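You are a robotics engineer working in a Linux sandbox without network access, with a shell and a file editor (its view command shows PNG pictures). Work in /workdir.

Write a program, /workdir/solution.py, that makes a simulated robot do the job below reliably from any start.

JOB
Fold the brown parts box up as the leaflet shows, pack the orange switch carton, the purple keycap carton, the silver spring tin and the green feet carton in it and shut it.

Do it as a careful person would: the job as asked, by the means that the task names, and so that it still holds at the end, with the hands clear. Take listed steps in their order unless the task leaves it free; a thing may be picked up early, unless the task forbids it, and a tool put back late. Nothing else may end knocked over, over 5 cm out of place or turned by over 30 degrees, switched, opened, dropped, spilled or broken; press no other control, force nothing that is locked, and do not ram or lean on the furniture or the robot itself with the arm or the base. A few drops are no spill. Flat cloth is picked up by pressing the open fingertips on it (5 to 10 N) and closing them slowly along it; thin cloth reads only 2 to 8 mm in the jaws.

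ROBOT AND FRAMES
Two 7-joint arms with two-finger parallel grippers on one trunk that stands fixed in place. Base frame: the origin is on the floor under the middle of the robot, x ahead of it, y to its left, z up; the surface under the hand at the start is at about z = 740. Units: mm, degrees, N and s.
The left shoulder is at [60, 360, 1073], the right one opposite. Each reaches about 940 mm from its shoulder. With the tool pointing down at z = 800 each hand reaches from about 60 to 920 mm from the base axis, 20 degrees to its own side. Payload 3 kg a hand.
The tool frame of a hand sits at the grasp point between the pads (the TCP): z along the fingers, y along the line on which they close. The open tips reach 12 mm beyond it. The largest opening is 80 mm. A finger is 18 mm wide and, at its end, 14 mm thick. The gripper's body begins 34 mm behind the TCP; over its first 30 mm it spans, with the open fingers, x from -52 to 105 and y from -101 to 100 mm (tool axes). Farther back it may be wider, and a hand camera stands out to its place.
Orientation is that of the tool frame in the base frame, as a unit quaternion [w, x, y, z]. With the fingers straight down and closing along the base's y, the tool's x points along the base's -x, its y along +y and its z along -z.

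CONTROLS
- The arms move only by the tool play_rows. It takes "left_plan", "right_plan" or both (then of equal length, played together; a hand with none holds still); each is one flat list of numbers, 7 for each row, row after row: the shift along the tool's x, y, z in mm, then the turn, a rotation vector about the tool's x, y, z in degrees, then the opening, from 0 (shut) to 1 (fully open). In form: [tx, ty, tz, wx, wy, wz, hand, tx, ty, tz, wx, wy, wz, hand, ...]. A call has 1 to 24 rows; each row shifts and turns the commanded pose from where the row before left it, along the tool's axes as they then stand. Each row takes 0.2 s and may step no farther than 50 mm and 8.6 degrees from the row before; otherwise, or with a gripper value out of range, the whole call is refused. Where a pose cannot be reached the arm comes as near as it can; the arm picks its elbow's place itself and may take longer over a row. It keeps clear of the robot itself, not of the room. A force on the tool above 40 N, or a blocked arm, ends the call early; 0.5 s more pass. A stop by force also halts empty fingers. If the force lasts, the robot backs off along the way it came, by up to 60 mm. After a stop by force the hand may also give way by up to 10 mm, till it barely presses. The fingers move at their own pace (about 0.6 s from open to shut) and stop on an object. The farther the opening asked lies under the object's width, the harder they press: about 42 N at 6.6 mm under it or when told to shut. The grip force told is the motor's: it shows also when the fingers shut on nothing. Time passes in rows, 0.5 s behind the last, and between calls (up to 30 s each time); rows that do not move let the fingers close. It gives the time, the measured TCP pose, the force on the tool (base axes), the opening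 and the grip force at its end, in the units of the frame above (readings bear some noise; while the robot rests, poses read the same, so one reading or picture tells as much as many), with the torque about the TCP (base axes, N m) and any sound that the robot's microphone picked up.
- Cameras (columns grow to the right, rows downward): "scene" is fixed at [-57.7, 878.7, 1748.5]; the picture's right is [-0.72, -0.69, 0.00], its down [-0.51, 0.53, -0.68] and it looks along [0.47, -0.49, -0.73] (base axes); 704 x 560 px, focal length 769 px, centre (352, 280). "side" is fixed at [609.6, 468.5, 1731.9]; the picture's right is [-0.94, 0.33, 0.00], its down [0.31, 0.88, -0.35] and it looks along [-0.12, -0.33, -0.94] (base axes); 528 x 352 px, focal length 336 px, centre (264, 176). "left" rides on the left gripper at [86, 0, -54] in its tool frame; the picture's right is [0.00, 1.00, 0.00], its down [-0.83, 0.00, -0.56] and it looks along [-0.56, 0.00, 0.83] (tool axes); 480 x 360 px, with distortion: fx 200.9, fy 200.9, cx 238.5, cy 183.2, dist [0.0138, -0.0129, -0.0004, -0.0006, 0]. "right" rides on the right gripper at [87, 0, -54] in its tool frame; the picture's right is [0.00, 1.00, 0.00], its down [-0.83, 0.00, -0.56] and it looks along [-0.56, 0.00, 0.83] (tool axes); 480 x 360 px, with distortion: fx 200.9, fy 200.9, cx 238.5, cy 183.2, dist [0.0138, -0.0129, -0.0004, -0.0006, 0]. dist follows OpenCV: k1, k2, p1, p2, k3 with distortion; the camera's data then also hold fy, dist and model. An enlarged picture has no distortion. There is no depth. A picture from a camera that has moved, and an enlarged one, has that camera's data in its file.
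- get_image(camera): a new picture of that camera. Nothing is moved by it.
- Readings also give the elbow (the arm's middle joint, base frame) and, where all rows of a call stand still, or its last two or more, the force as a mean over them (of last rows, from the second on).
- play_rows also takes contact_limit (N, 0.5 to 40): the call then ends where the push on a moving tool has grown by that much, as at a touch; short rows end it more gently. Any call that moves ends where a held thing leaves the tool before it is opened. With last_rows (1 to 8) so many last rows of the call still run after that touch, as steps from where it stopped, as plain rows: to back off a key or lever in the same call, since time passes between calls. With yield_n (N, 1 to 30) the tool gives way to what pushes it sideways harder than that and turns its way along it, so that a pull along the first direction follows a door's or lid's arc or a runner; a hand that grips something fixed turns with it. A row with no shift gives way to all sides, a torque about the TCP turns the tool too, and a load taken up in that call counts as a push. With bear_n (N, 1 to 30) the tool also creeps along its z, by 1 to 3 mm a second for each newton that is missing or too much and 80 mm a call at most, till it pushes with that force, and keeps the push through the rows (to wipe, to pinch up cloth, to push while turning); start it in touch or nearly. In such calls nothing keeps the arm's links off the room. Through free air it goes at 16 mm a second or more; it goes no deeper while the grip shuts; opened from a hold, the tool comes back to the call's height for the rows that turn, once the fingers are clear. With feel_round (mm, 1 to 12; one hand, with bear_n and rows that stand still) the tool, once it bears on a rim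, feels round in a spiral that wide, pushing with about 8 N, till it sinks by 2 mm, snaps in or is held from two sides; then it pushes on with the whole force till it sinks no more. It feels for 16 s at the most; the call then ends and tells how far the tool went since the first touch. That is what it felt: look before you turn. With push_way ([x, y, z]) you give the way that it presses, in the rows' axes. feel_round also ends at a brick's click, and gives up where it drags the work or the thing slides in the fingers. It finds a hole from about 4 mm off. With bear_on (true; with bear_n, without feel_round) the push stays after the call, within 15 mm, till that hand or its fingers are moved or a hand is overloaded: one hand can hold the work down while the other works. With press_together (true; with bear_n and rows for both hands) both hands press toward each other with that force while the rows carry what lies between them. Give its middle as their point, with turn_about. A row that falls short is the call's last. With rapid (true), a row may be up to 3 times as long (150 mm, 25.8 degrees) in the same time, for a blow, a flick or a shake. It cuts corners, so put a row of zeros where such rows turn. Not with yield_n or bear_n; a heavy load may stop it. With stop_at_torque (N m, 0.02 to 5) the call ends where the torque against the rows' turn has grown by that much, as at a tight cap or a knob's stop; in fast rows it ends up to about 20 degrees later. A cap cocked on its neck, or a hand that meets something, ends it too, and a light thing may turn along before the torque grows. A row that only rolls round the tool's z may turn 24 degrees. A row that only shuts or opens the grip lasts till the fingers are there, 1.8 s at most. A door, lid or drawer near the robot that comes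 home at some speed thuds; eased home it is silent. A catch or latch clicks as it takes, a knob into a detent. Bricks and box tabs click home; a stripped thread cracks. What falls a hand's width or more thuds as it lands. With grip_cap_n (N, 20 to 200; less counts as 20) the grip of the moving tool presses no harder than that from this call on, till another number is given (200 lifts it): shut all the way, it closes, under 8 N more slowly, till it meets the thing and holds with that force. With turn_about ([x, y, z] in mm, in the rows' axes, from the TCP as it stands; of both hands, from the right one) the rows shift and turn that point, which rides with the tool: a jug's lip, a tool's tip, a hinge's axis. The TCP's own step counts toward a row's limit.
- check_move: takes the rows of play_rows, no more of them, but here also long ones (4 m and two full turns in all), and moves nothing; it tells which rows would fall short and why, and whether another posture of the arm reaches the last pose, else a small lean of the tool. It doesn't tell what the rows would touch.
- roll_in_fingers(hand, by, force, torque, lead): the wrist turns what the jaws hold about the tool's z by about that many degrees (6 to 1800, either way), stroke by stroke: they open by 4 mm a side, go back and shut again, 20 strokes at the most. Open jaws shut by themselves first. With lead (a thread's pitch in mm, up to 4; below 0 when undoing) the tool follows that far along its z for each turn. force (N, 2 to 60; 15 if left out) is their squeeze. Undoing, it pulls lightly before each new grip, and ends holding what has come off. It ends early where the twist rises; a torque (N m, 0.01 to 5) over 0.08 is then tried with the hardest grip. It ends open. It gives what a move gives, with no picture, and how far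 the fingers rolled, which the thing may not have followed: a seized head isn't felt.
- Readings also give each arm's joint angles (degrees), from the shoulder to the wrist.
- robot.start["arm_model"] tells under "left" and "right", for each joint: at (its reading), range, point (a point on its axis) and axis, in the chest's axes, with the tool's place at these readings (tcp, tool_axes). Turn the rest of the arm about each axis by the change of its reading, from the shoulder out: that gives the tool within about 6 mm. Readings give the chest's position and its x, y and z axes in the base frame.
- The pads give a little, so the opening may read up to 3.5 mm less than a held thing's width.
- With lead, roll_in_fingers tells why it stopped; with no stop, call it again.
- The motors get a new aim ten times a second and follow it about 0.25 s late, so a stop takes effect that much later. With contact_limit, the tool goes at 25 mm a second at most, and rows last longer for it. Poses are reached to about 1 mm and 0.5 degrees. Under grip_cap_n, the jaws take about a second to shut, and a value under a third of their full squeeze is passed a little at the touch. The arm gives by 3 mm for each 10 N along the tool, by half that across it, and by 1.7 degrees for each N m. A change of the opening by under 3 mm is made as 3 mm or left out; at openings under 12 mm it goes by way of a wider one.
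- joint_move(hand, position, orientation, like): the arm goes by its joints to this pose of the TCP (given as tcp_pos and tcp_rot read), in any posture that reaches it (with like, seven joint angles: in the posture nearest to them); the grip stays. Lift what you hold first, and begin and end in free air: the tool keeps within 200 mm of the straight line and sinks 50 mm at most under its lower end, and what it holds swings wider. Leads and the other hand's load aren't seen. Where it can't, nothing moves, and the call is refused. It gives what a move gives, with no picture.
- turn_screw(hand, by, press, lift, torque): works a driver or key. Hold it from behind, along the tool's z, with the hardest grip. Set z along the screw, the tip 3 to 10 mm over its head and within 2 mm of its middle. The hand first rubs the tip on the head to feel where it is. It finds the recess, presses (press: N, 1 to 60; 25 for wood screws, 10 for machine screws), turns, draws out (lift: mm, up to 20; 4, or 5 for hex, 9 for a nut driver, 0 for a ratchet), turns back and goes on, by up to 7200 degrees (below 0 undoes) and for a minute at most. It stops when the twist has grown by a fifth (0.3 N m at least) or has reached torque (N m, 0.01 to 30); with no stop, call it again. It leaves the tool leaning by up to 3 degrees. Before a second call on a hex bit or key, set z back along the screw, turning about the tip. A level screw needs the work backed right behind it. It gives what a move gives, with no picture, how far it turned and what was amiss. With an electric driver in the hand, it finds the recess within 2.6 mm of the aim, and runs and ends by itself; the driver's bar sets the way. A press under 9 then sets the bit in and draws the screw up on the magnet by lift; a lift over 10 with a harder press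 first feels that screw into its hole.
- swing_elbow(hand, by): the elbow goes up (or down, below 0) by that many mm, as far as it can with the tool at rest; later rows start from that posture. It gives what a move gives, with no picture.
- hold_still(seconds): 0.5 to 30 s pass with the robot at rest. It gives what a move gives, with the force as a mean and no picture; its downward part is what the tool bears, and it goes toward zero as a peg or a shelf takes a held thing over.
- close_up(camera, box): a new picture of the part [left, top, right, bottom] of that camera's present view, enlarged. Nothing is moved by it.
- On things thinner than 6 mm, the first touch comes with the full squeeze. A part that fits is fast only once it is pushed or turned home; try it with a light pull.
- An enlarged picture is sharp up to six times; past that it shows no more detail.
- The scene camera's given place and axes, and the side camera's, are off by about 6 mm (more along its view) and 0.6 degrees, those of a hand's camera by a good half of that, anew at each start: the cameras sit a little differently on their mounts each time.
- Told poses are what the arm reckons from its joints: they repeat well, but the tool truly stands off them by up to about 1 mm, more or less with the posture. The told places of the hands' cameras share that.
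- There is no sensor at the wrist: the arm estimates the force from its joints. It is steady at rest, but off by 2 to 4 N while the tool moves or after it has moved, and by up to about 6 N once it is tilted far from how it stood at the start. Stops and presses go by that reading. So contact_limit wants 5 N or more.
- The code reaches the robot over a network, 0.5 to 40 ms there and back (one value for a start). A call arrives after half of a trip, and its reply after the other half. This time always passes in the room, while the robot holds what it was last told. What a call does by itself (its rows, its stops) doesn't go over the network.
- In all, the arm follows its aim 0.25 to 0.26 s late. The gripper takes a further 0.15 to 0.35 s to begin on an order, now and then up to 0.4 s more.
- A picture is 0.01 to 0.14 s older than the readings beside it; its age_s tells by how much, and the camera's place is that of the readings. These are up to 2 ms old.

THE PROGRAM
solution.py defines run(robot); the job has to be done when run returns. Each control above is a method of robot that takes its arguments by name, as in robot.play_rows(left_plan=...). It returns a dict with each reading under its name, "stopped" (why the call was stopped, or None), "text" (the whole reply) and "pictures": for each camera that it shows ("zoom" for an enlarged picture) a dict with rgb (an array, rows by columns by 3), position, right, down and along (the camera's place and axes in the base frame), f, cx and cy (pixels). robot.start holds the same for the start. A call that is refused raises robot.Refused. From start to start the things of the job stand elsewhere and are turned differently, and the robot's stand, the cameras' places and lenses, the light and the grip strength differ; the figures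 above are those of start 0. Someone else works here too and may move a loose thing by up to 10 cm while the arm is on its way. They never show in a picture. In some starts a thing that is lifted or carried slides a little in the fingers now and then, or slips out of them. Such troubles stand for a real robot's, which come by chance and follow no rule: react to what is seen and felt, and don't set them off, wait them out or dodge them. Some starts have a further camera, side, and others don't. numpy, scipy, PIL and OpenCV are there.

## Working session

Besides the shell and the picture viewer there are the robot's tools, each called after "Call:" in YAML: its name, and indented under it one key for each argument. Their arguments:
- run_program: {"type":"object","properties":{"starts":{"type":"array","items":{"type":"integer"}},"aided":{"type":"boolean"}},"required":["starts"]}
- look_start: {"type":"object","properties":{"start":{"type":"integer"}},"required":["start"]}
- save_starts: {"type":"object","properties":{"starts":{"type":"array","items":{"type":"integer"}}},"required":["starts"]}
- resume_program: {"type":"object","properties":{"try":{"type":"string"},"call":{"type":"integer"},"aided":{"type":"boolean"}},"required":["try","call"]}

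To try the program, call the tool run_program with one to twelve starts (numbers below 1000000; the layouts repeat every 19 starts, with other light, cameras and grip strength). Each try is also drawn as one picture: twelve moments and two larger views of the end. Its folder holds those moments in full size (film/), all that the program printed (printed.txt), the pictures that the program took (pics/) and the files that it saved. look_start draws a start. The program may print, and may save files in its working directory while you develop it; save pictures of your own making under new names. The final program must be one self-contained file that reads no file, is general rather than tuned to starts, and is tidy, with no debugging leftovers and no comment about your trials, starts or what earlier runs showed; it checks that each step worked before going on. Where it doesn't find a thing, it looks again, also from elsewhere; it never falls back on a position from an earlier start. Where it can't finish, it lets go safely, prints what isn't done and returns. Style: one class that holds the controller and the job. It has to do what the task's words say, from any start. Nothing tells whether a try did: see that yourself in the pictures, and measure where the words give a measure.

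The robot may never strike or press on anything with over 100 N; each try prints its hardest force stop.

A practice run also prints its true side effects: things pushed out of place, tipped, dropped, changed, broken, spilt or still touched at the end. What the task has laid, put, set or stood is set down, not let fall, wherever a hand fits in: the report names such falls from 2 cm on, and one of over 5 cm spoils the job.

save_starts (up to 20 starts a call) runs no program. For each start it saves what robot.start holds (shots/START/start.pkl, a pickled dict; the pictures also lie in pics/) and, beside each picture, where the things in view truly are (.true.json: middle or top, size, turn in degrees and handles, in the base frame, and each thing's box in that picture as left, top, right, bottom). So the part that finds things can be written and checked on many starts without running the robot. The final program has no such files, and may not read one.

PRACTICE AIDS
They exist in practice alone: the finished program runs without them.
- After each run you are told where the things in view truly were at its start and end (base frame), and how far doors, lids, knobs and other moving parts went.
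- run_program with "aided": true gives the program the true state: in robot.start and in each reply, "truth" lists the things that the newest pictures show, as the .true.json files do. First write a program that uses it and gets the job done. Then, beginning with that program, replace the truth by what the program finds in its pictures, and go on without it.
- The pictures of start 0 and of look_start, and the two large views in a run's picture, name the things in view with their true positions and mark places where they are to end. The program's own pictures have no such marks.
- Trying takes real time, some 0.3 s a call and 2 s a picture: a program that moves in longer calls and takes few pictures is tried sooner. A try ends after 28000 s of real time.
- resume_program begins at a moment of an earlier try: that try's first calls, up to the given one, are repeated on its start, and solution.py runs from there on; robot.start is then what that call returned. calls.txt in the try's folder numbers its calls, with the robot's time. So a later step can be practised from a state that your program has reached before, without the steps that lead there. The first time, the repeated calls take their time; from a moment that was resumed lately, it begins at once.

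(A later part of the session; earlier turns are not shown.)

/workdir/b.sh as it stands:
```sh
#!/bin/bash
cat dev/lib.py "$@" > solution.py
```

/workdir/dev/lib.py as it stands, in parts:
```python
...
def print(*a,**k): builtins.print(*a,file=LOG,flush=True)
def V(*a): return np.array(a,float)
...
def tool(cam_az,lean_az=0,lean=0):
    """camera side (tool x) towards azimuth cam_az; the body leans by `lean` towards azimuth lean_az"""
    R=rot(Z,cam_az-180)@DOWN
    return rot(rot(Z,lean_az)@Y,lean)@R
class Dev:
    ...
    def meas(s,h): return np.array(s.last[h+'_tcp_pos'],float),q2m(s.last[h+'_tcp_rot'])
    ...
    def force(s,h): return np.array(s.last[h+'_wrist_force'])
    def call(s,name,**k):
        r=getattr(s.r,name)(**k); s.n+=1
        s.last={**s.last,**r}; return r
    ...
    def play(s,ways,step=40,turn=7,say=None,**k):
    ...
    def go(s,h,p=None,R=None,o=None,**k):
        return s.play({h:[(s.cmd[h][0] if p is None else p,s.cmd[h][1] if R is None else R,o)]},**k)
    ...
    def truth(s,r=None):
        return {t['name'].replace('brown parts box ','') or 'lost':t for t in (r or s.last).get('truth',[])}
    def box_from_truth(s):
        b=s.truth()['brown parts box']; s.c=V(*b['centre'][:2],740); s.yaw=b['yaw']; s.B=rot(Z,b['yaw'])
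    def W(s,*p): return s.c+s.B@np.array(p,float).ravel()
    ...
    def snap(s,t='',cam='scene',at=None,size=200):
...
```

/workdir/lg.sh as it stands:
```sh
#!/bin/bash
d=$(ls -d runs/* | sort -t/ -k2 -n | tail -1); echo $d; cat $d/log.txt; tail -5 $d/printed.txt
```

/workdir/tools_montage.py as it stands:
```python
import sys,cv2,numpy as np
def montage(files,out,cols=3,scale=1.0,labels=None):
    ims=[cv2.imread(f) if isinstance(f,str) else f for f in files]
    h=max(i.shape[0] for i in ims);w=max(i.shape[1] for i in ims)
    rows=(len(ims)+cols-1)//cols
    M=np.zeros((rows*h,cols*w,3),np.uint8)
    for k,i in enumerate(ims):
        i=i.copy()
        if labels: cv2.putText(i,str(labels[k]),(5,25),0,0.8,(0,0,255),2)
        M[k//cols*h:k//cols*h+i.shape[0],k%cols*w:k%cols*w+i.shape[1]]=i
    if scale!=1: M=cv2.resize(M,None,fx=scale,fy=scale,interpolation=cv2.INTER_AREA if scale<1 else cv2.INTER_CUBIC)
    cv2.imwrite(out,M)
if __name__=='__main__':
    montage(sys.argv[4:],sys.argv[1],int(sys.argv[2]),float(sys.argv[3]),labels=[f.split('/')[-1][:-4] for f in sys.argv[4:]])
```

Call:
run_program:
  starts: [4]
  aided: true

```text
start 4: the program ran to its end; ended at 16 s after 18 calls; force stops 0; side effects: none; picture: runs/004_start4/film.png
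truly, at the start (base frame, mm): brown parts box middle [554.0, 134.0, 741.0], turned -78.0 degrees; orange switch carton middle [437.0, -211.0, 754.0], turned 50.0 degrees; brown parts box inside top [556.0, 134.0, 743.0], turned -78.0 degrees; purple keycap carton middle [558.0, -193.0, 753.0], turned 43.0 degrees; silver spring tin middle [490.0, -266.0, 753.0], turned 47.0 degrees; green feet carton middle [505.0, -137.0, 753.0], turned 53.0 degrees; teal t-shirt middle [529.0, -536.0, 786.0], its own corners (two of the hem, then the upper outer ends) [[627.0, -579.0, 742.0], [595.0, -560.0, 741.0], [626.0, -496.0, 770.0], [625.0, -510.0, 744.0]], the middle of its top edge [470.0, -515.0, 819.0], 12% lying open; brown parts box left back ear middle [614.0, 270.0, 741.0], turned to 0.0 degrees (shut 90.0, open 0.0); brown parts box left lid wing middle [699.0, 276.0, 741.0], turned to 0.0 degrees (shut 90.0, open 0.0); brown parts box back wall middle [639.0, 151.0, 741.0], turned to -0.0 degrees (shut 90.0, open 0.0); brown parts box lid middle [718.0, 167.0, 741.0], turned to -0.0 degrees (shut 90.0, open 0.0); blue order tray middle [496.0, -204.0, 746.0], turned 47.0 degrees; brown parts box left side middle [530.0, 253.0, 741.0], turned to 0.0 degrees (shut 90.0, open 0.0); brown parts box lid flap middle [793.0, 183.0, 741.0], turned to 0.0 degrees (shut 90.0, open 0.0); brown parts box right lid wing middle [743.0, 60.0, 741.0], turned to 0.0 degrees (shut 90.0, open 0.0); brown parts box right back ear middle [663.0, 33.0, 741.0], turned to 0.0 degrees (shut 90.0, open 0.0)
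truly, at the end (base frame, mm): brown parts box middle [554.0, 134.0, 741.0], turned -78.0 degrees; orange switch carton middle [437.0, -211.0, 754.0], turned 50.0 degrees; brown parts box inside top [556.0, 134.0, 743.0], turned -78.0 degrees; purple keycap carton middle [558.0, -193.0, 753.0], turned 43.0 degrees; silver spring tin middle [490.0, -266.0, 753.0], turned 47.0 degrees; green feet carton middle [505.0, -137.0, 753.0], turned 53.0 degrees; teal t-shirt middle [529.0, -536.0, 786.0], its own corners (two of the hem, then the upper outer ends) [[627.0, -579.0, 742.0], [595.0, -560.0, 741.0], [626.0, -496.0, 770.0], [625.0, -510.0, 744.0]], the middle of its top edge [470.0, -515.0, 819.0], 12% lying open; blue order tray middle [496.0, -204.0, 746.0], turned 47.0 degrees; brown parts box left side middle [530.0, 253.0, 741.0], turned to 0.0 degrees (shut 90.0, open 0.0); brown parts box left back ear middle [614.0, 270.0, 741.0], turned to 0.0 degrees (shut 90.0, open 0.0); brown parts box left front ear middle [444.0, 235.0, 741.0], turned to -0.0 degrees (shut 90.0, open 0.0); brown parts box back wall middle [639.0, 151.0, 741.0], turned to -0.0 degrees (shut 90.0, open 0.0); brown parts box front wall middle [470.0, 117.0, 741.0], turned to -0.0 degrees (shut 90.0, open 0.0); brown parts box left lid wing middle [699.0, 276.0, 741.0], turned to 0.0 degrees (shut 90.0, open 0.0); brown parts box wall top middle [442.0, 111.0, 741.0], turned to -0.0 degrees (shut 90.0, open 0.0); brown parts box inner wall middle [416.0, 106.0, 741.0], turned to -0.0 degrees (shut 90.0, open 0.0)
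truly, parts that move: brown parts box left back ear turns from 90 (shut) to 0 (open) degrees: 0 at the start, 0 to 0 on the way, 0 at the end; brown parts box left lid wing turns from 90 (shut) to 0 (open) degrees: 0 at the start, 0 to 0 on the way, 0 at the end; brown parts box back wall turns from 90 (shut) to 0 (open) degrees: -0 at the start, -0 to -0 on the way, -0 at the end; brown parts box lid turns from 90 (shut) to 0 (open) degrees: -0 at the start, -0 to -0 on the way, -0 at the end; brown parts box left side turns from 90 (shut) to 0 (open) degrees: 0 at the start, 0 to 0 on the way, 0 at the end; brown parts box lid flap turns from 90 (shut) to 0 (open) degrees: 0 at the start, 0 to 0 on the way, 0 at the end; brown parts box right lid wing turns from 90 (shut) to 0 (open) degrees: 0 at the start, 0 to 0 on the way, 0 at the end; brown parts box right back ear turns from 90 (shut) to 0 (open) degrees: 0 at the start, 0 to 0 on the way, 0 at the end
```

```bash
cd /workdir; ./lg.sh | grep -v ANG; cat > tmp/v.py <<'E'
import json,cv2,numpy as np
from scipy.spatial.transform import Rotation as Rot
from tools_montage import montage
d='runs/004_start4'
ims=[]
for name,o,size,n,p,q in json.load(open(d+'/views.json')):
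    if size>100 and o==0: continue
    if name=='y' and o==0: continue
    c=json.load(open(f'{d}/pics/{n:03d}_zoom.json'));im=cv2.imread(f'{d}/pics/{n:03d}_zoom.png')
    R=Rot.from_quat([*q[1:],q[0]]).as_matrix()
    h=130 if size>100 else 65; z0=-200 if size>100 else -80
    s=320/h
    A,B=np.meshgrid(np.arange(640)/s-h,np.arange(640)/s+z0)
    P=np.array(p)+A[...,None]*R[:,1 if name=='x' else 0]+B[...,None]*R[:,2]-c['position']
    z=P@c['along'];u=P@c['right']/z*c['f']+c['cx'];v=P@c['down']/z*c['f']+c['cy']
    I=cv2.remap(im,u.astype('f4'),v.astype('f4'),cv2.INTER_CUBIC)
    g=20 if size>100 else 10
    J=I.copy()
    for k in range(-200,200,g):
        cv2.line(J,(int((k+h)*s),0),(int((k+h)*s),640),(0,255,0) if k else (0,0,255),1); cv2.putText(I,str(k),(int((k+h)*s),635),0,.4,(0,0,255))
        cv2.line(J,(0,int((k-z0)*s)),(640,int((k-z0)*s)),(0,255,0) if k else (0,0,255),1); cv2.putText(I,str(k),(0,int((k-z0)*s)),0,.4,(0,0,255))
    ims.append(cv2.addWeighted(I,.75,J,.25,0))
montage(ims,'tmp/m1.png',3)
E
PYTHONPATH=. python3 tmp/v.py
```

```text
runs/004_start4
#3 x l p [ 539.8  249.8 1080.2] err [-0.1 -0.1  0. ] 0.2 loc [-116.2   10.2  340.2] Fl [ 0.8 -1.   1.3] w 0.0 q [ -45  -41   68  152 -130   33 -140]
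#7 x l p [ 539.8  249.8 1080.2] err [-0.1 -0.1  0. ] 0.2 loc [-116.2   10.2  340.2] Fl [ 0.6 -0.9  1.3] w 79.6 q [ -45  -41   68  152 -130   33 -140]
#12 y l p [ 540.   249.9 1080.4] err [0.  0.1 0.1] 0.0 loc [-116.3   10.4  340.4] Fl [-0.1 -0.1  0.7] w 0.0 q [  17  -17    8  157 -132   59  -74]
#16 y l p [ 539.9  249.8 1080.2] err [-0.1  0.  -0.1] 0.0 loc [-116.2   10.3  340.2] Fl [-0.4 -0.   1.2] w 80.0 q [  17  -17    8  157 -132   59  -74]Traceback (most recent call last):
  File "/workdir/tmp/v.py", line 1, in <module>
    import json,cv2,numpy as np
ModuleNotFoundError: No module named 'cv2'
```

View /workdir/tmp/m1.png

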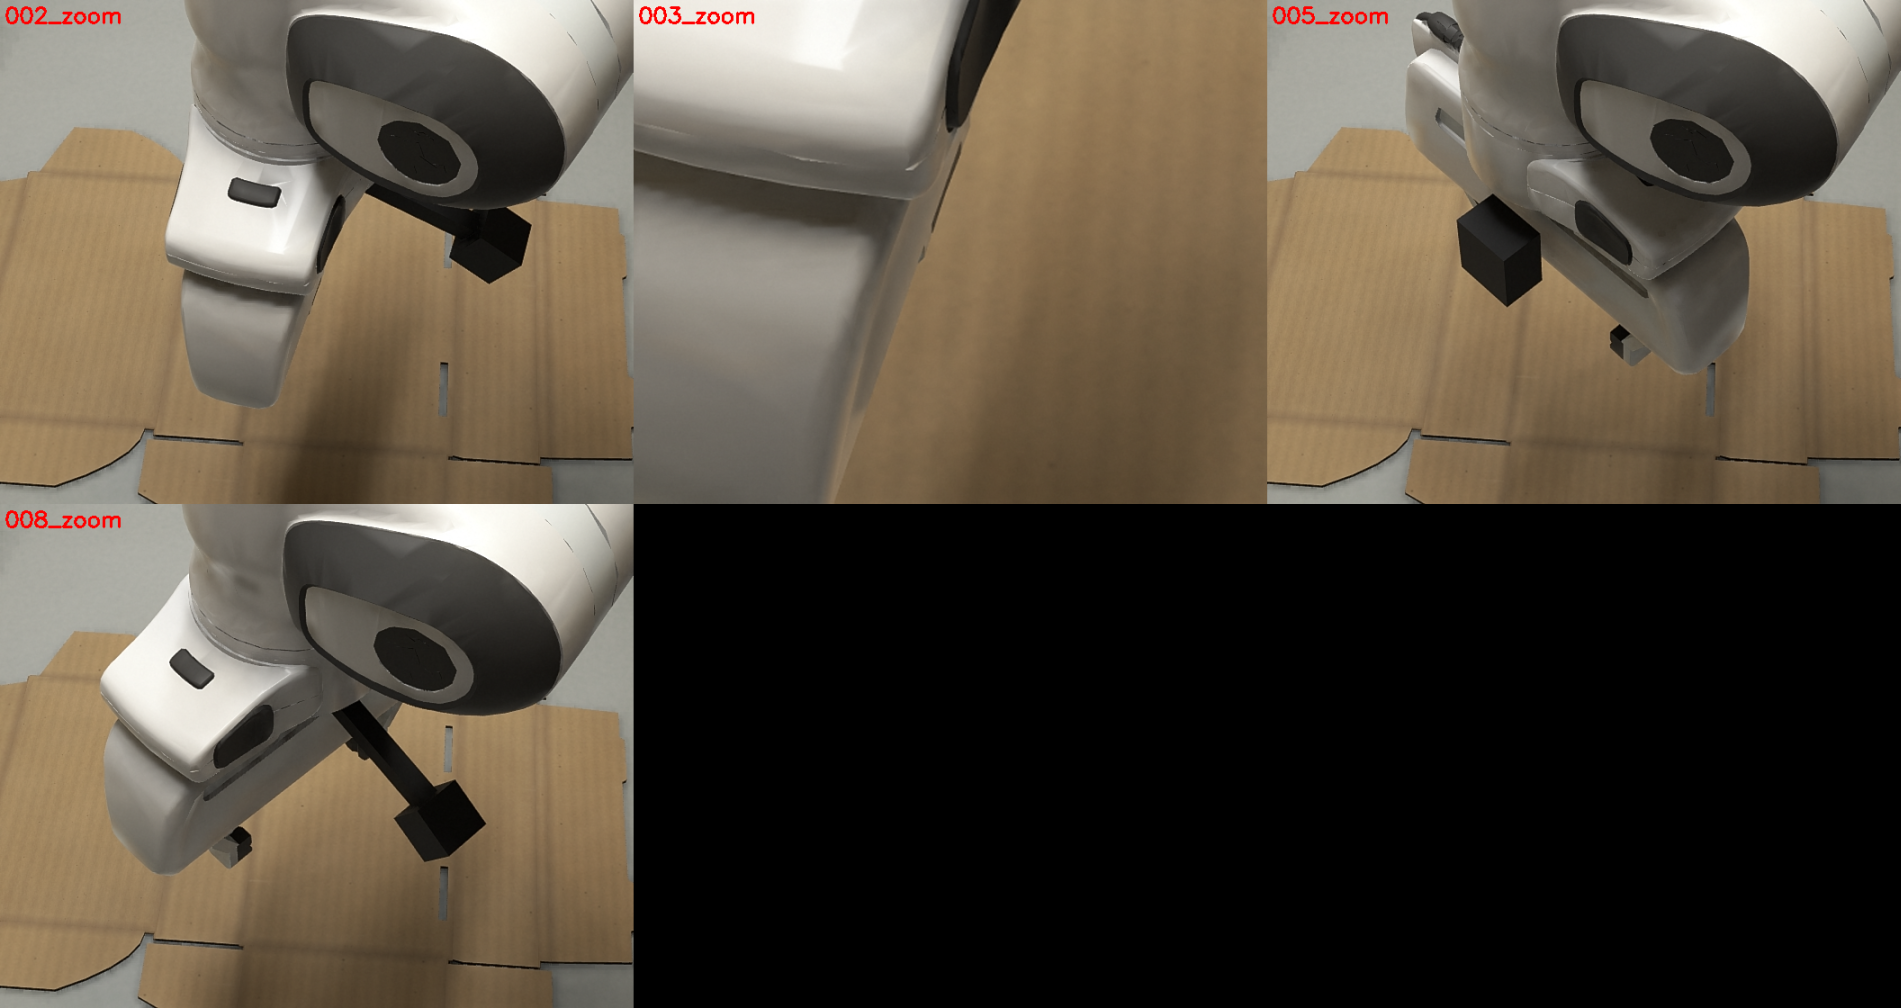

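```bash
cd /workdir; cp tmp/v.py v_tmp.py; python3 v_tmp.py
```

```text
Traceback (most recent call last):
  File "/workdir/v_tmp.py", line 9, in <module>
    c=json.load(open(f'{d}/pics/{n:03d}_zoom.json'));im=cv2.imread(f'{d}/pics/{n:03d}_zoom.png')
                ~~~~^^^^^^^^^^^^^^^^^^^^^^^^^^^^^^^
FileNotFoundError: [Errno 2] No such file or directory: 'runs/004_start4/pics/008_zoom.json'
```

View /workdir/tmp/m1.png

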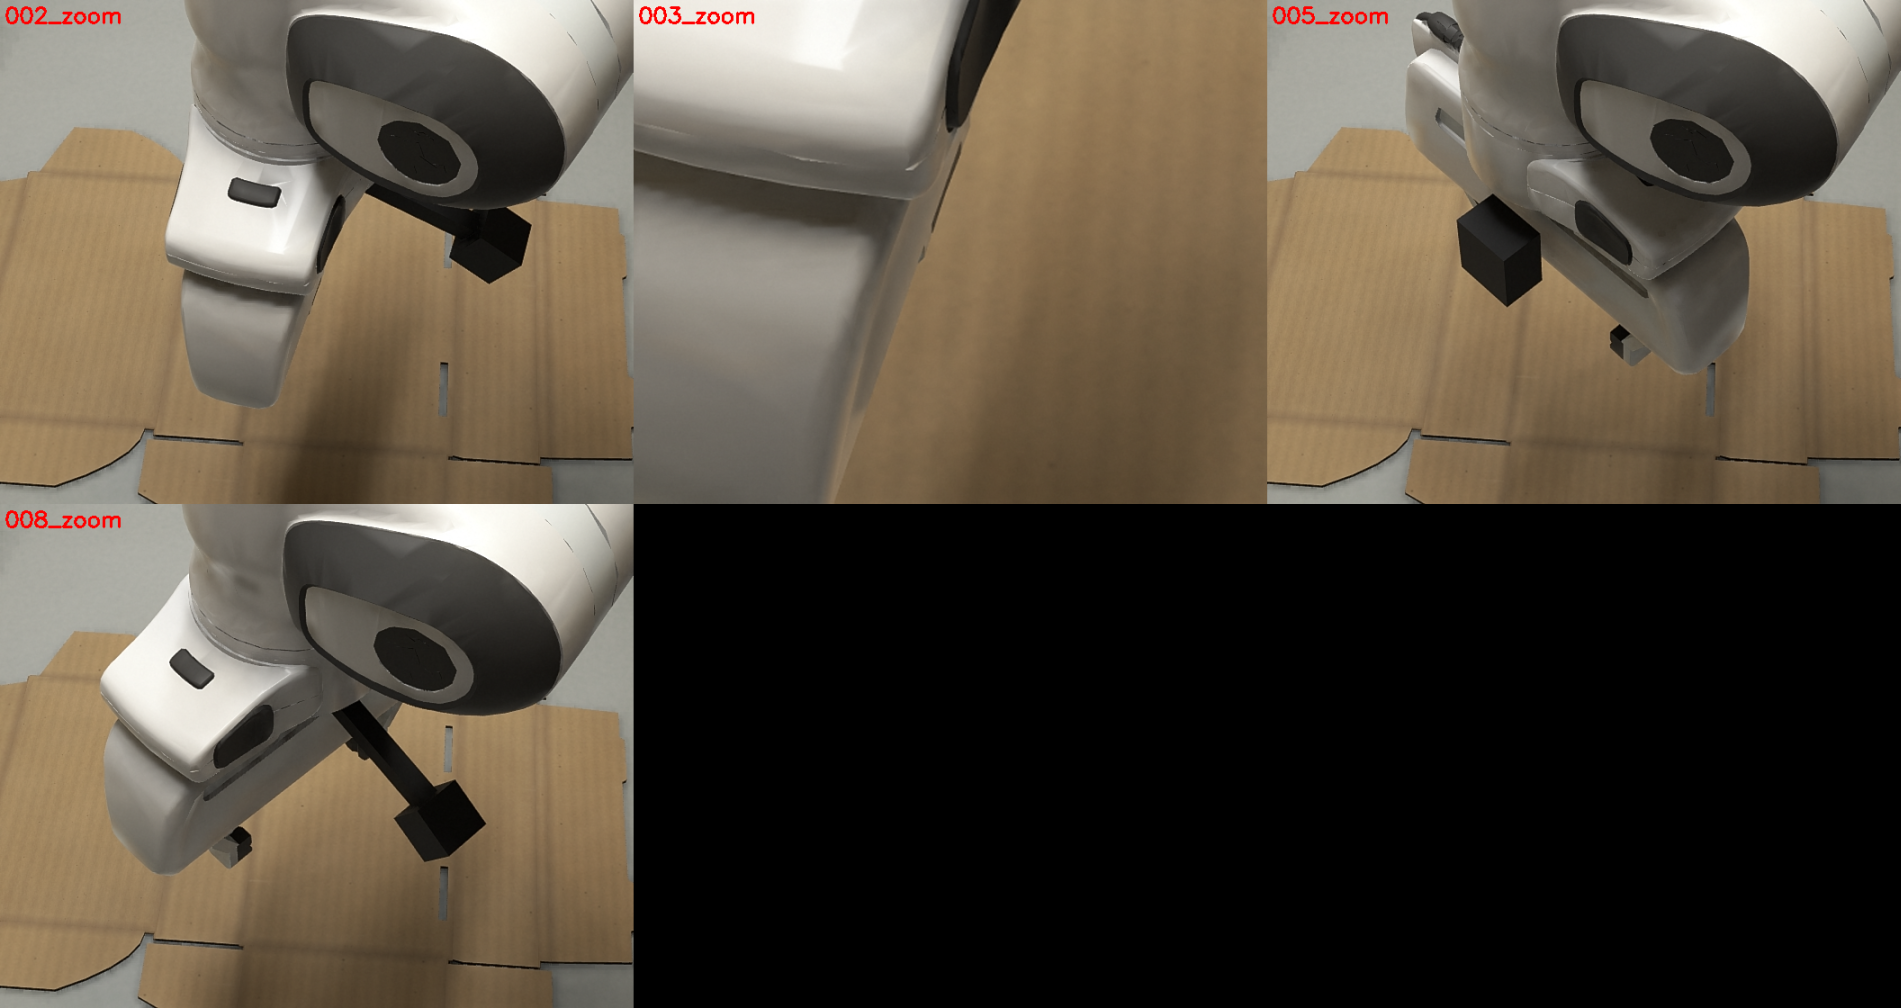

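```bash
cd /workdir; ls runs/004_start4/pics/*.png | xargs -n1 basename | tr '\n' ' '; cat runs/004_start4/calls.txt | tr '\n' ';'; python3 - <<'E'
s=open('v_tmp.py').read()
s=s.replace("for name,o,size,n,p,q in json.load(open(d+'/views.json')):","import glob\nF=sorted(glob.glob(d+'/pics/*_zoom.png'))\nfor (name,o,size,n,p,q),f in zip(json.load(open(d+'/views.json')),F):\n    n=int(f.split('/')[-1][:3])")
open('v_tmp.py','w').write(s)
E
rm tmp/m1.png; python3 v_tmp.py
```

```text
000_left.png 000_right.png 000_scene.png 000_side.png 005_zoom.png 006_zoom.png 009_zoom.png 010_zoom.png 015_zoom.png 016_zoom.png 019_zoom.png 020_zoom.png 1 4.3 s joint_move;2 5.8 s play_rows;3 6.6 s play_rows;4 6.6 s close_up;5 6.6 s close_up;6 7.9 s play_rows;7 8.6 s play_rows;8 8.6 s close_up;9 8.6 s close_up;10 11.1 s joint_move;11 12.8 s play_rows;12 13.5 s play_rows;13 13.5 s close_up;14 13.5 s close_up;15 14.9 s play_rows;16 15.6 s play_rows;17 15.6 s close_up;18 15.6 s close_up;
```

View /workdir/tmp/m1.png

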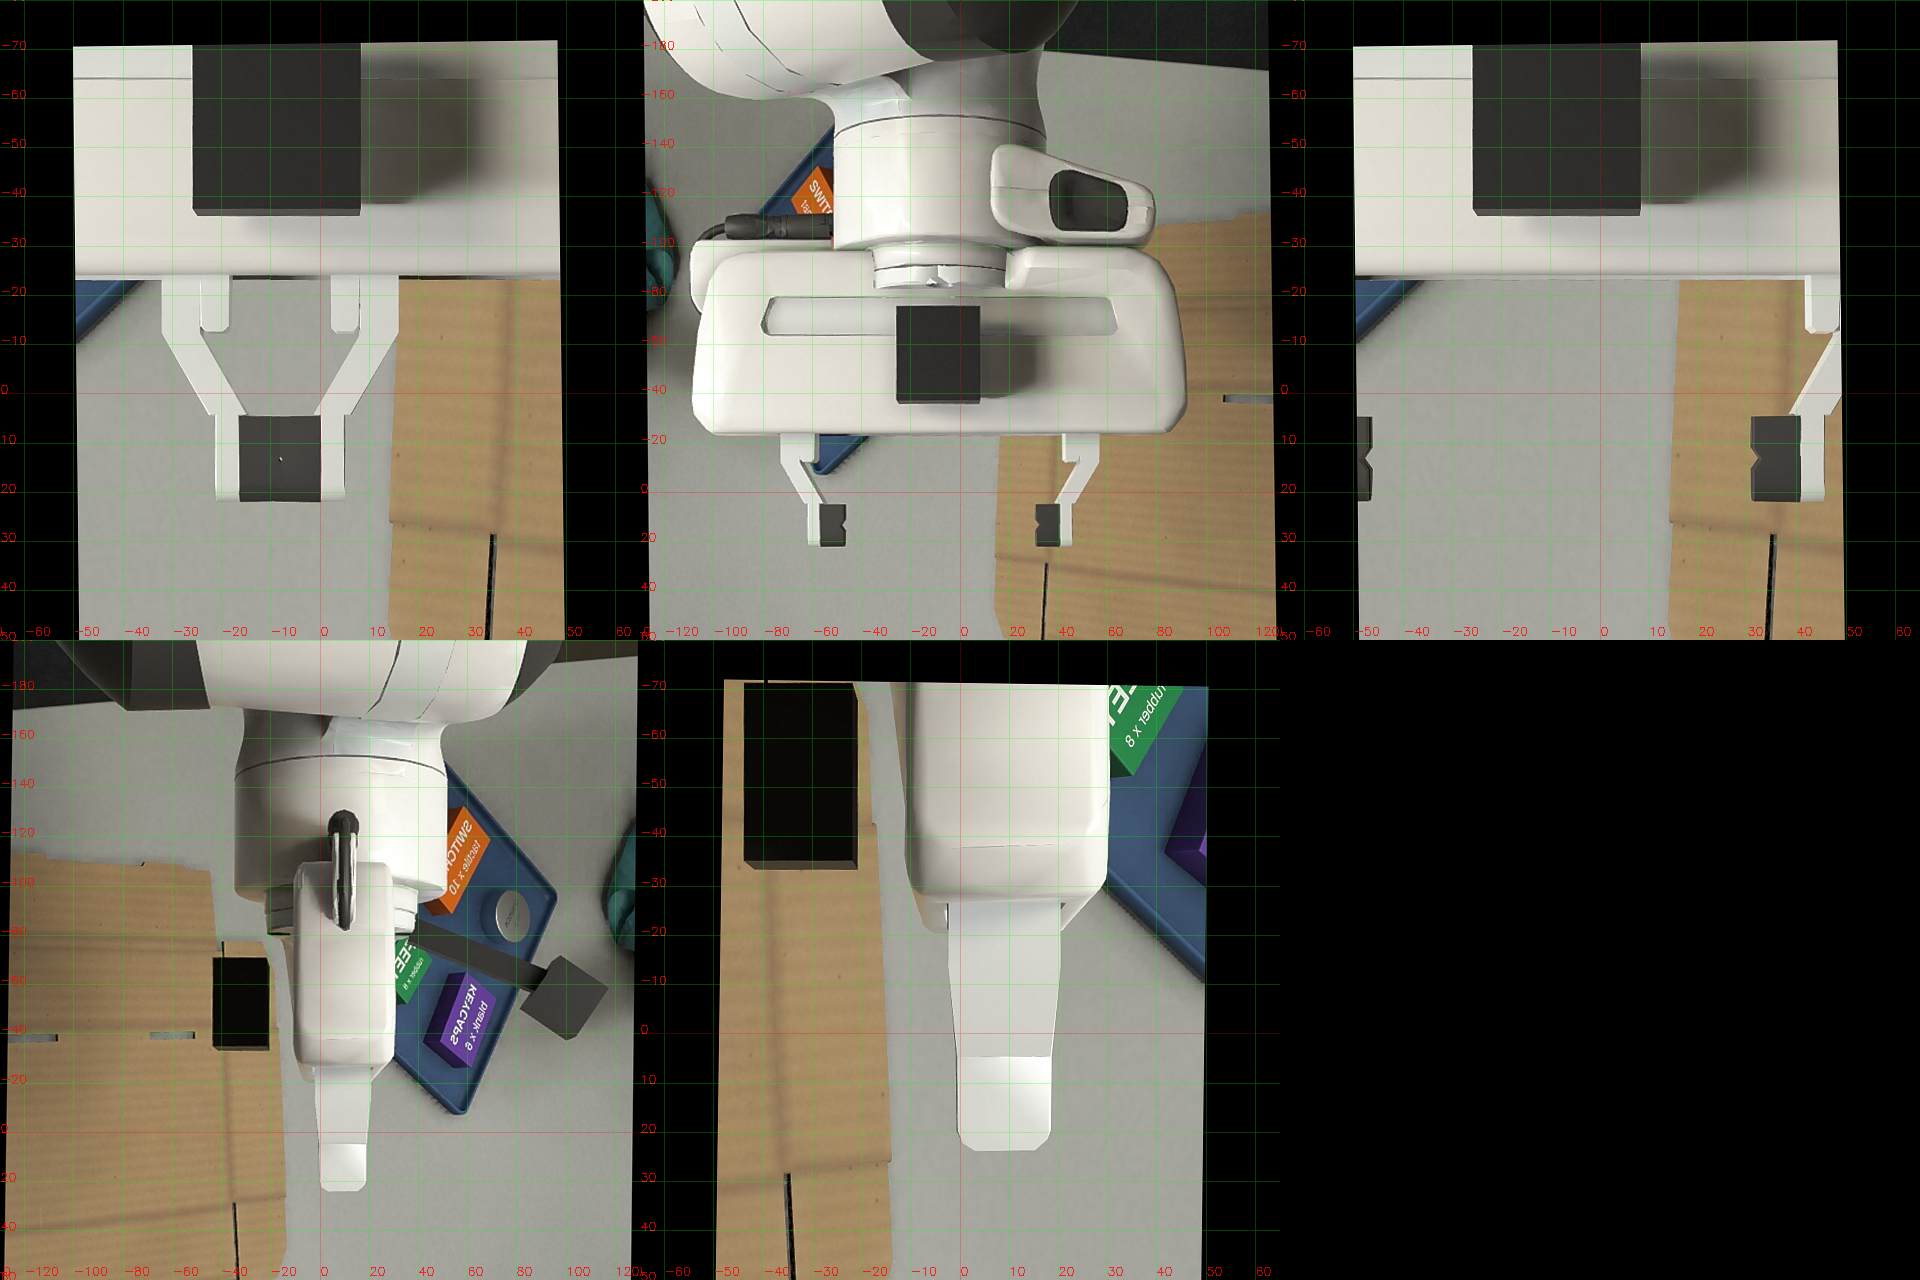

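```bash
cd /workdir; cat >> dev/lib.py <<'E'
    def T(s,cam_az,lean_az=0,lean=0): return s.B@tool(cam_az,lean_az,lean)
    def tip(s,h,p,R,off=(0,0,12),o=None): return (s.W(p)-R@np.array(off,float),R,o)
    def still(s,h,n=2,say=None): return s.play({h:[s.cmd[h]]*n},say=say)
    def press(s,h,p,R,o=0,depth=6,z=3):
        """put the lowest fingertip corner on the card at p and press"""
        low=max(-(R@V(x,y,12))[2] for x in(-8.5,8.5) for y in(-13.5-40*o,13.5+40*o))
        q=s.W(p[0],p[1],0)-R@V(0,0,12); q[2]=740+z+low
        s.play({h:[(q+70*Z,R,o),(q+4*Z,R,o)]})
        s.go(h,q-0.5*Z,step=1); s.go(h,q-depth*Z,step=2,say='pressed')
E
cat > dev/e3.py <<'E'
def run(robot):
    d=Dev(robot); d.box_from_truth()
    RL=d.T(180,180,5); RR=d.T(0,0,20)
    d.play({'left':[(d.W(-200,0,150),RL,0)],'right':[(d.W(150,0,200),RR,0)]},say='pre')
    d.press('right',(40,0),RR,depth=8)
    c=(-8.5,0,11.4)
    def arc(r,a): return d.tip('left',(-96.5-r*np.cos(np.radians(a)),0,1.5+r*np.sin(np.radians(a))),RL,c)
    d.play({'left':[d.tip('left',(-152,0,6),RL,c)]})
    d.play({'left':[d.tip('left',(-152,0,1.8),RL,c)]},step=1,say='down')
    for x in (-148,-146,-145,-144):
        d.play({'left':[d.tip('left',(x,0,1.8),RL,c)]},step=1,say='in'); 
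    d.snap(size=120,at=d.W(-100,0,20))
    for a in (5,10,20,30,40):
        d.play({'left':[arc(47.5,a)]},step=1.5,say=f'arc {a}'); d.snap(size=120,at=d.W(-100,0,20))
    for a in (60,90,105,120,135,150):
        d.play({'left':[arc(38,b) for b in range(45,a+1,5)]},step=4,say=f'arc {a}'); d.snap(f'held {a}',size=120,at=d.W(-100,0,20))
        d.play({'left':[arc(38,b) for b in range(a,20,-5)]+[arc(60,20)]},step=6,say='back'); d.snap('free',size=120,at=d.W(-100,0,20))
        d.call('hold_still',seconds=5); d.snap('later',size=120,at=d.W(-100,0,20))
        d.play({'left':[arc(38,20),arc(38,40)]},step=6)
E
./b.sh dev/e3.py
```

```text
(no output)
```

Call:
run_program:
  starts: [4]
  aided: true

```text
start 4: the program ran to its end; ended at 119 s after 65 calls; force stops 0; side effects: parts box is still touched; picture: runs/005_start4/film.png
truly, at the start (base frame, mm): brown parts box middle [554.0, 134.0, 741.0], turned -78.0 degrees; orange switch carton middle [437.0, -211.0, 754.0], turned 50.0 degrees; brown parts box inside top [556.0, 134.0, 743.0], turned -78.0 degrees; purple keycap carton middle [558.0, -193.0, 753.0], turned 43.0 degrees; silver spring tin middle [490.0, -266.0, 753.0], turned 47.0 degrees; green feet carton middle [505.0, -137.0, 753.0], turned 53.0 degrees; teal t-shirt middle [529.0, -536.0, 786.0], its own corners (two of the hem, then the upper outer ends) [[627.0, -579.0, 742.0], [595.0, -560.0, 741.0], [626.0, -496.0, 770.0], [625.0, -510.0, 744.0]], the middle of its top edge [470.0, -515.0, 819.0], 12% lying open; brown parts box left back ear middle [614.0, 270.0, 741.0], turned to 0.0 degrees (shut 90.0, open 0.0); brown parts box left lid wing middle [699.0, 276.0, 741.0], turned to 0.0 degrees (shut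 90.0, open 0.0); brown parts box back wall middle [639.0, 151.0, 741.0], turned to -0.0 degrees (shut 90.0, open 0.0); brown parts box lid middle [718.0, 167.0, 741.0], turned to -0.0 degrees (shut 90.0, open 0.0); blue order tray middle [496.0, -204.0, 746.0], turned 47.0 degrees; brown parts box left side middle [530.0, 253.0, 741.0], turned to 0.0 degrees (shut 90.0, open 0.0); brown parts box lid flap middle [793.0, 183.0, 741.0], turned to 0.0 degrees (shut 90.0, open 0.0); brown parts box right lid wing middle [743.0, 60.0, 741.0], turned to 0.0 degrees (shut 90.0, open 0.0); brown parts box right back ear middle [663.0, 33.0, 741.0], turned to 0.0 degrees (shut 90.0, open 0.0)
truly, at the end (base frame, mm): brown parts box middle [556.0, 135.0, 741.0], turned -78.0 degrees; orange switch carton middle [437.0, -211.0, 754.0], turned 50.0 degrees; brown parts box inside top [558.0, 135.0, 743.0], turned -78.0 degrees; purple keycap carton middle [558.0, -193.0, 753.0], turned 43.0 degrees; silver spring tin middle [490.0, -266.0, 753.0], turned 47.0 degrees; green feet carton middle [505.0, -137.0, 753.0], turned 53.0 degrees; brown parts box left side middle [532.0, 254.0, 742.0], turned to 0.3 degrees (shut 90.0, open 0.0); brown parts box right side middle [580.0, 16.0, 742.0], turned to 0.1 degrees (shut 90.0, open 0.0); brown parts box left front ear middle [446.0, 236.0, 742.0], turned to -0.0 degrees (shut 90.0, open 0.0); brown parts box left back ear middle [616.0, 271.0, 742.0], turned to 0.0 degrees (shut 90.0, open 0.0); brown parts box front wall middle [471.0, 118.0, 741.0], turned to 0.0 degrees (shut 90.0, open 0.0); brown parts box back wall middle [640.0, 152.0, 741.0], turned to 0.0 degrees (shut 90.0, open 0.0); brown parts box right back ear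 middle [664.0, 34.0, 742.0], turned to 0.0 degrees (shut 90.0, open 0.0); brown parts box right front ear middle [494.0, -1.0, 742.0], turned to 0.0 degrees (shut 90.0, open 0.0); brown parts box wall top middle [444.0, 112.0, 742.0], turned to -0.0 degrees (shut 90.0, open 0.0); brown parts box inner wall middle [417.0, 107.0, 742.0], turned to -0.0 degrees (shut 90.0, open 0.0)
truly, parts that move: brown parts box left back ear turns from 90 (shut) to 0 (open) degrees: 0 at the start, 0 to 0 on the way, 0 at the end; brown parts box left lid wing turns from 90 (shut) to 0 (open) degrees: 0 at the start, 0 to 0 on the way, 0 at the end; brown parts box back wall turns from 90 (shut) to 0 (open) degrees: -0 at the start, -0 to -0 on the way, 0 at the end; brown parts box lid turns from 90 (shut) to 0 (open) degrees: -0 at the start, -0 to -0 on the way, -0 at the end; brown parts box left side turns from 90 (shut) to 0 (open) degrees: 0 at the start, 0 to 0.3 on the way, 0.3 at the end; brown parts box lid flap turns from 90 (shut) to 0 (open) degrees: 0 at the start, 0 to 0 on the way, 0 at the end; brown parts box right lid wing turns from 90 (shut) to 0 (open) degrees: 0 at the start, 0 to 0 on the way, 0 at the end; brown parts box right back ear turns from 90 (shut) to 0 (open) degrees: 0 at the start, 0 to 0 on the way, 0 at the end
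```

```bash
cd /workdir; ./lg.sh | cut -c1-150
```

```text
runs/005_start4
#1 pre l p [512.2 329.8 890.3] err [-0.2  0.2  0.3] 0.1 loc [-200.2   -0.2  150.3] Fl [ 0.7 -3.  -0.4] w 0.0 q [ -1   2   4 147  10  29 -83]
#1 pre r p [585.  -13.  939.6] err [-0.2 -0.3 -0.4] 0.3 loc [150.2  -0.2 199.6] Fl [-2.6 -1.4  1.6] w 0.0 q [  9  22  23 114  16  41 -84]
#4 pressed r p [563.3  90.6 757.6] err [ 0.1 -0.3  8.4] 0.4 loc [44.4  0.1 17.6] Fl [-0.6 -7.  16.2] w 0.0 q [ 21  49  20 102   9  23 -76]
#6 down l p [520.1 292.2 753.2] err [-0.3  0.3  0.8] 0.1 loc [-161.8   -0.3   13.2] Fl [ 0.1 -0.   0.3] w 0.0 q [  2  27   6 142  10  10 -81]
#7 in l p [521.4 288.1 753.2] err [0.1 0.1 0.8] 0.1 loc [-157.5    0.2   13.2] Fl [-0.4 -0.7  2.8] w 0.0 q [  2  27   6 142  10  10 -80]
#8 in l p [521.3 286.1 753.1] err [-0.4  0.   0.7] 0.1 loc [-155.6   -0.4   13.1] Fl [-1.4 -2.3  3.4] w 0.0 q [  3  27   6 141  10  10 -80]
#9 in l p [522.4 286.4 753.1] err [0.5 1.3 0.7] 0.1 loc [-155.6    0.8   13.1] Fl [-2.  -0.6  1.8] w 0.0 q [  3  27   6 141  10  10 -80]
#10 in l p [522.  286.2 753.1] err [-0.1  2.1  0.7] 0.2 loc [-155.5    0.3   13.1] Fl [-4.7  0.1  1.3] w 0.0 q [  3  27   6 141  10  10 -80]
#11  ANG [555.0, 135.0, 741.0] -78.0 0 bw=0 fw=0 iw=-0 lbe=0 lfe=-0 ls=0 rbe=0 rfe=0 rs=0 wt=-0
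#12 arc 5 l p [522.4 284.1 756.6] err [0.3 0.2 0.3] 0.1 loc [-153.4    0.3   16.6] Fl [ 0.8 -2.2 -1.5] w 0.0 q [  3  27   6 142  10  10 -80]
#13  ANG [555.0, 135.0, 741.0] -78.0 0 bw=0 fw=0 iw=-0 lbe=0 lfe=-0 ls=0 rbe=0 rfe=0 rs=0 wt=-0
#14 arc 10 l p [522.1 283.6 760.3] err [-0.1  0.2 -0.1] 0.1 loc [-153.    -0.1   20.3] Fl [ 0.6 -1.8 -0.9] w 0.0 q [  3  26   6 142  10  11 -80]
#15  ANG [555.0, 135.0, 741.0] -78.0 0 bw=0 fw=0 iw=-0 lbe=0 lfe=-0 ls=0 rbe=0 rfe=0 rs=0 wt=-0
#16 arc 20 l p [523.3 281.5 769.1] err [0.6 0.2 0.7] 0.1 loc [-150.7    0.6   29.1] Fl [-0.3 -2.9 -1.4] w 0.0 q [  3  24   6 142  10  12 -79]
#17  ANG [555.0, 135.0, 741.0] -78.0 0 bw=0 fw=0 iw=-0 lbe=0 lfe=-0 ls=0 rbe=0 rfe=0 rs=0 wt=-0
#18 arc 30 l p [524.5 278.  776.4] err [1.1 0.1 0.5] 0.1 loc [-147.     1.1   36.4] Fl [-0.2 -1.8 -0.9] w 0.0 q [  4  23   6 142  10  13 -78]
#19  ANG [555.0, 135.0, 741.0] -78.0 0 bw=0 fw=0 iw=-0 lbe=0 lfe=-0 ls=0 rbe=0 rfe=0 rs=0 wt=-0
#20 arc 40 l p [525.4 273.4 782.9] err [1.  0.2 0.3] 0.1 loc [-142.3    1.    42.9] Fl [-0.1 -1.7 -1.4] w 0.0 q [  4  22   6 142  10  14 -78]
#21  ANG [555.0, 135.0, 741.0] -78.0 0 bw=0 fw=0 iw=-0 lbe=0 lfe=-0 ls=0 rbe=0 rfe=0 rs=0 wt=-0
#22 arc 60 l p [528.8 256.  785.3] err [ 0.8 -0.2  0.3] 0.1 loc [-124.6    0.7   45.3] Fl [ 0.6 -3.  -1.3] w 0.0 q [  6  23   6 141   9  15 -75]
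#23 held 60 ANG [555.0, 135.0, 741.0] -78.0 0 bw=0 fw=0 iw=-0 lbe=0 lfe=-0 ls=0 rbe=0 rfe=0 rs=0 wt=-0
#24 back l p [521.2 292.5 773.8] err [ 1.  -0.3  1.2] 0.2 loc [-161.9    0.9   33.8] Fl [ 1.5 -2.2 -2.6] w 0.0 q [  1  23   7 143  10  12 -80]
#25 free ANG [555.0, 135.0, 741.0] -78.0 0 bw=0 fw=0 iw=-0 lbe=0 lfe=-0 ls=0 rbe=0 rfe=0 rs=0 wt=-0
#27 later ANG [555.0, 135.0, 741.0] -78.0 0 bw=0 fw=0 iw=-0 lbe=0 lfe=-0 ls=0 rbe=0 rfe=0 rs=0 wt=-0
#29 arc 90 l p [533.  237.7 790.9] err [1.  0.1 0.8] 0.1 loc [-105.8    1.    50.9] Fl [ 0.8 -1.8 -2. ] w 0.0 q [  8  22   6 140   8  16 -72]
#30 held 90 ANG [555.0, 135.0, 741.0] -78.0 0 bw=0 fw=0 iw=-0 lbe=0 lfe=-0 ls=0 rbe=0 rfe=0 rs=0 wt=-0
#31 back l p [521.5 292.5 773.7] err [ 1.3 -0.3  1.1] 0.2 loc [-161.8    1.2   33.7] Fl [ 1.6 -2.9 -1.9] w 0.0 q [  2  23   6 143  11  13 -81]
#32 free ANG [556.0, 135.0, 741.0] -78.0 0 bw=0 fw=0 iw=-0 lbe=0 lfe=-0 ls=0 rbe=0 rfe=0 rs=0 wt=-0
#34 later ANG [556.0, 135.0, 741.0] -78.0 0 bw=0 fw=0 iw=-0 lbe=0 lfe=-0 ls=0 rbe=0 rfe=0 rs=0 wt=-0
#36 arc 105 l p [534.8 228.4 789.3] err [0.8 0.4 0.5] 0.1 loc [-96.3   0.8  49.3] Fl [ 0.6 -2.4 -1.8] w 0.0 q [ 10  23   5 139   9  16 -72]
#37 held 105 ANG [556.0, 135.0, 741.0] -78.0 0 bw=0 fw=0 iw=-0 lbe=0 lfe=-0 ls=0 rbe=0 rfe=0 rs=0 wt=-0
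#38 back l p [521.2 292.6 773.8] err [ 1.  -0.2  1.2] 0.2 loc [-162.     0.9   33.8] Fl [ 0.  -1.4 -2.1] w 0.0 q [  2  23   6 143  10  12 -80]
#39 free ANG [556.0, 135.0, 741.0] -78.0 0 bw=0 fw=0 iw=-0 lbe=0 lfe=-0 ls=0 rbe=0 rfe=0 rs=0 wt=-0
#41 later ANG [556.0, 135.0, 741.0] -78.0 0 bw=0 fw=0 iw=-0 lbe=0 lfe=-0 ls=0 rbe=0 rfe=0 rs=0 wt=-0
#43 arc 120 l p [536.6 219.1 786.4] err [0.7 0.  1.4] 0.1 loc [-86.9   0.7  46.4] Fl [-0.4 -1.7 -1.1] w 0.0 q [ 10  24   6 138   8  16 -70]
#44 held 120 ANG [556.0, 135.0, 741.0] -78.0 0 bw=0 fw=0 iw=-0 lbe=0 lfe=-0 ls=0 rbe=0 rfe=0 rs=0 wt=-0
#45 back l p [521.  293.3 773.7] err [0.8 0.5 1.1] 0.2 loc [-162.7    0.8   33.7] Fl [ 1.2 -0.3 -0.1] w 0.0 q [  1  23   7 143   9  12 -80]
#46 free ANG [556.0, 135.0, 741.0] -78.0 0 bw=0 fw=0 iw=-0 lbe=0 lfe=-0 ls=0 rbe=0 rfe=0 rs=0 wt=-0
#48 later ANG [556.0, 135.0, 741.0] -78.0 0 bw=0 fw=0 iw=-0 lbe=0 lfe=-0 ls=0 rbe=0 rfe=0 rs=0 wt=-0
#50 arc 135 l p [538.5 212.3 780.3] err [0.9 0.9 1.3] 0.1 loc [-79.8   1.1  40.3] Fl [ 0.7 -1.4 -0.6] w 0.0 q [ 12  25   5 137   9  16 -70]
#51 held 135 ANG [556.0, 135.0, 741.0] -78.0 0 bw=0 fw=0 iw=-0 lbe=0 lfe=-0 ls=0 rbe=0 rfe=0 rs=0 wt=-0
#53 back l p [521.1 293.1 774.3] err [0.9 0.3 1.7] 0.1 loc [-162.5    0.9   34.3] Fl [ 1.1 -2.8 -0.4] w 0.0 q [  2  23   6 143  10  12 -81]
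#54 free ANG [556.0, 135.0, 741.0] -78.0 0 bw=0 fw=0 iw=-0 lbe=0 lfe=-0 ls=0 rbe=0 rfe=0 rs=0 wt=-0
#56 later ANG [556.0, 135.0, 741.0] -78.0 0 bw=0 fw=0 iw=-0 lbe=0 lfe=-0 ls=0 rbe=0 rfe=0 rs=0 wt=-0
#58 arc 150 l p [539.4 206.5 772.9] err [0.6 1.  1.8] 0.1 loc [-74.    0.8  32.9] Fl [ 0.4 -3.1 -0.2] w 0.0 q [ 12  27   5 136   8  15 -69]
#59 held 150 ANG [556.0, 135.0, 741.0] -78.0 0 bw=0 fw=0 iw=-0 lbe=0 lfe=-0 ls=0 rbe=0 rfe=0 rs=0 wt=-0
#61 back l p [521.1 293.2 774.4] err [0.9 0.4 1.8] 0.2 loc [-162.6    0.9   34.4] Fl [ 0.9 -3.3 -1.3] w 0.0 q [  2  23   6 143  11  13 -81]
#62 free ANG [556.0, 135.0, 741.0] -78.0 0 bw=0 fw=0 iw=-0 lbe=0 lfe=-0 ls=0 rbe=0 rfe=0 rs=0 wt=-0
#64 later ANG [556.0, 135.0, 741.0] -78.0 0 bw=0 fw=0 iw=-0 lbe=0 lfe=-0 ls=0 rbe=0 rfe=0 rs=0 wt=-0
```

```bash
cd /workdir; cat > dev/e4.py <<'E'
def run(robot):
    d=Dev(robot); d.box_from_truth()
    RL=d.T(180,180,5); RR=d.T(0,0,20)
    d.play({'left':[(d.W(-200,0,150),RL,0)],'right':[(d.W(150,0,200),RR,0)]})
    d.press('right',(60,0),RR,depth=12)
    def trial(name,R,c,o,pre):
        low=max((-(R@V(x,y,12))[2]) for x in(-8.5,8.5) for y in(-13.5-40*o,13.5+40*o))+(R@V(*c))[2]
        def at(x,z): return d.tip('left',(x,0,z),R,c,o)
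        d.play({'left':[(d.cmd['left'][0]+30*Z,d.cmd['left'][1]),at(-153,30),at(-153,low+3)]})
        d.play({'left':[at(-153,low-1.5)]},step=1)
        d.play({'left':[at(-146+pre,low-1.0)]},step=1)
        p,Q=d.meas('left'); print(name,'contact at',d.B.T@(p+Q@V(*c)-d.c),'F',d.B.T@d.force('left'))
        for z in (3,7):
            d.play({'left':[at(-146+pre+z*z/100,low+z)]},step=0.7)
            p,Q=d.meas('left'); d.call('get_image',camera='side'); T=d.truth()
            print('     ',d.B.T@(p+Q@V(*c)-d.c),'F',d.B.T@d.force('left'),'angle',T['left side']['now'],T['brown parts box']['centre'])
        d.play({'left':[at(-155,low+9)]},step=2)
        d.call('get_image',camera='side'); print('      free',d.truth()['left side']['now'])
    trial('side 0',d.T(180),(-8.5,0,11.4),0,2)
    trial('side -3',d.T(180,180,-3),(-8.5,0,11.4),0,2)
    trial('side 0 hard',d.T(180),(-8.5,0,11.4),0,3.5)
    trial('corner',d.T(150),(-8.5,-8,11.4),0,3.5)
    for lean,pre in ((4,2),(4,3.5),(8,2)):
        R=d.T(270,180,lean); sg=-np.sign((d.B.T@R)[0,1])
        trial(f'pad {lean} {pre}',R,(0,40*sg,11.4),1,pre)
E
./b.sh dev/e4.py
```

```text
(no output)
```

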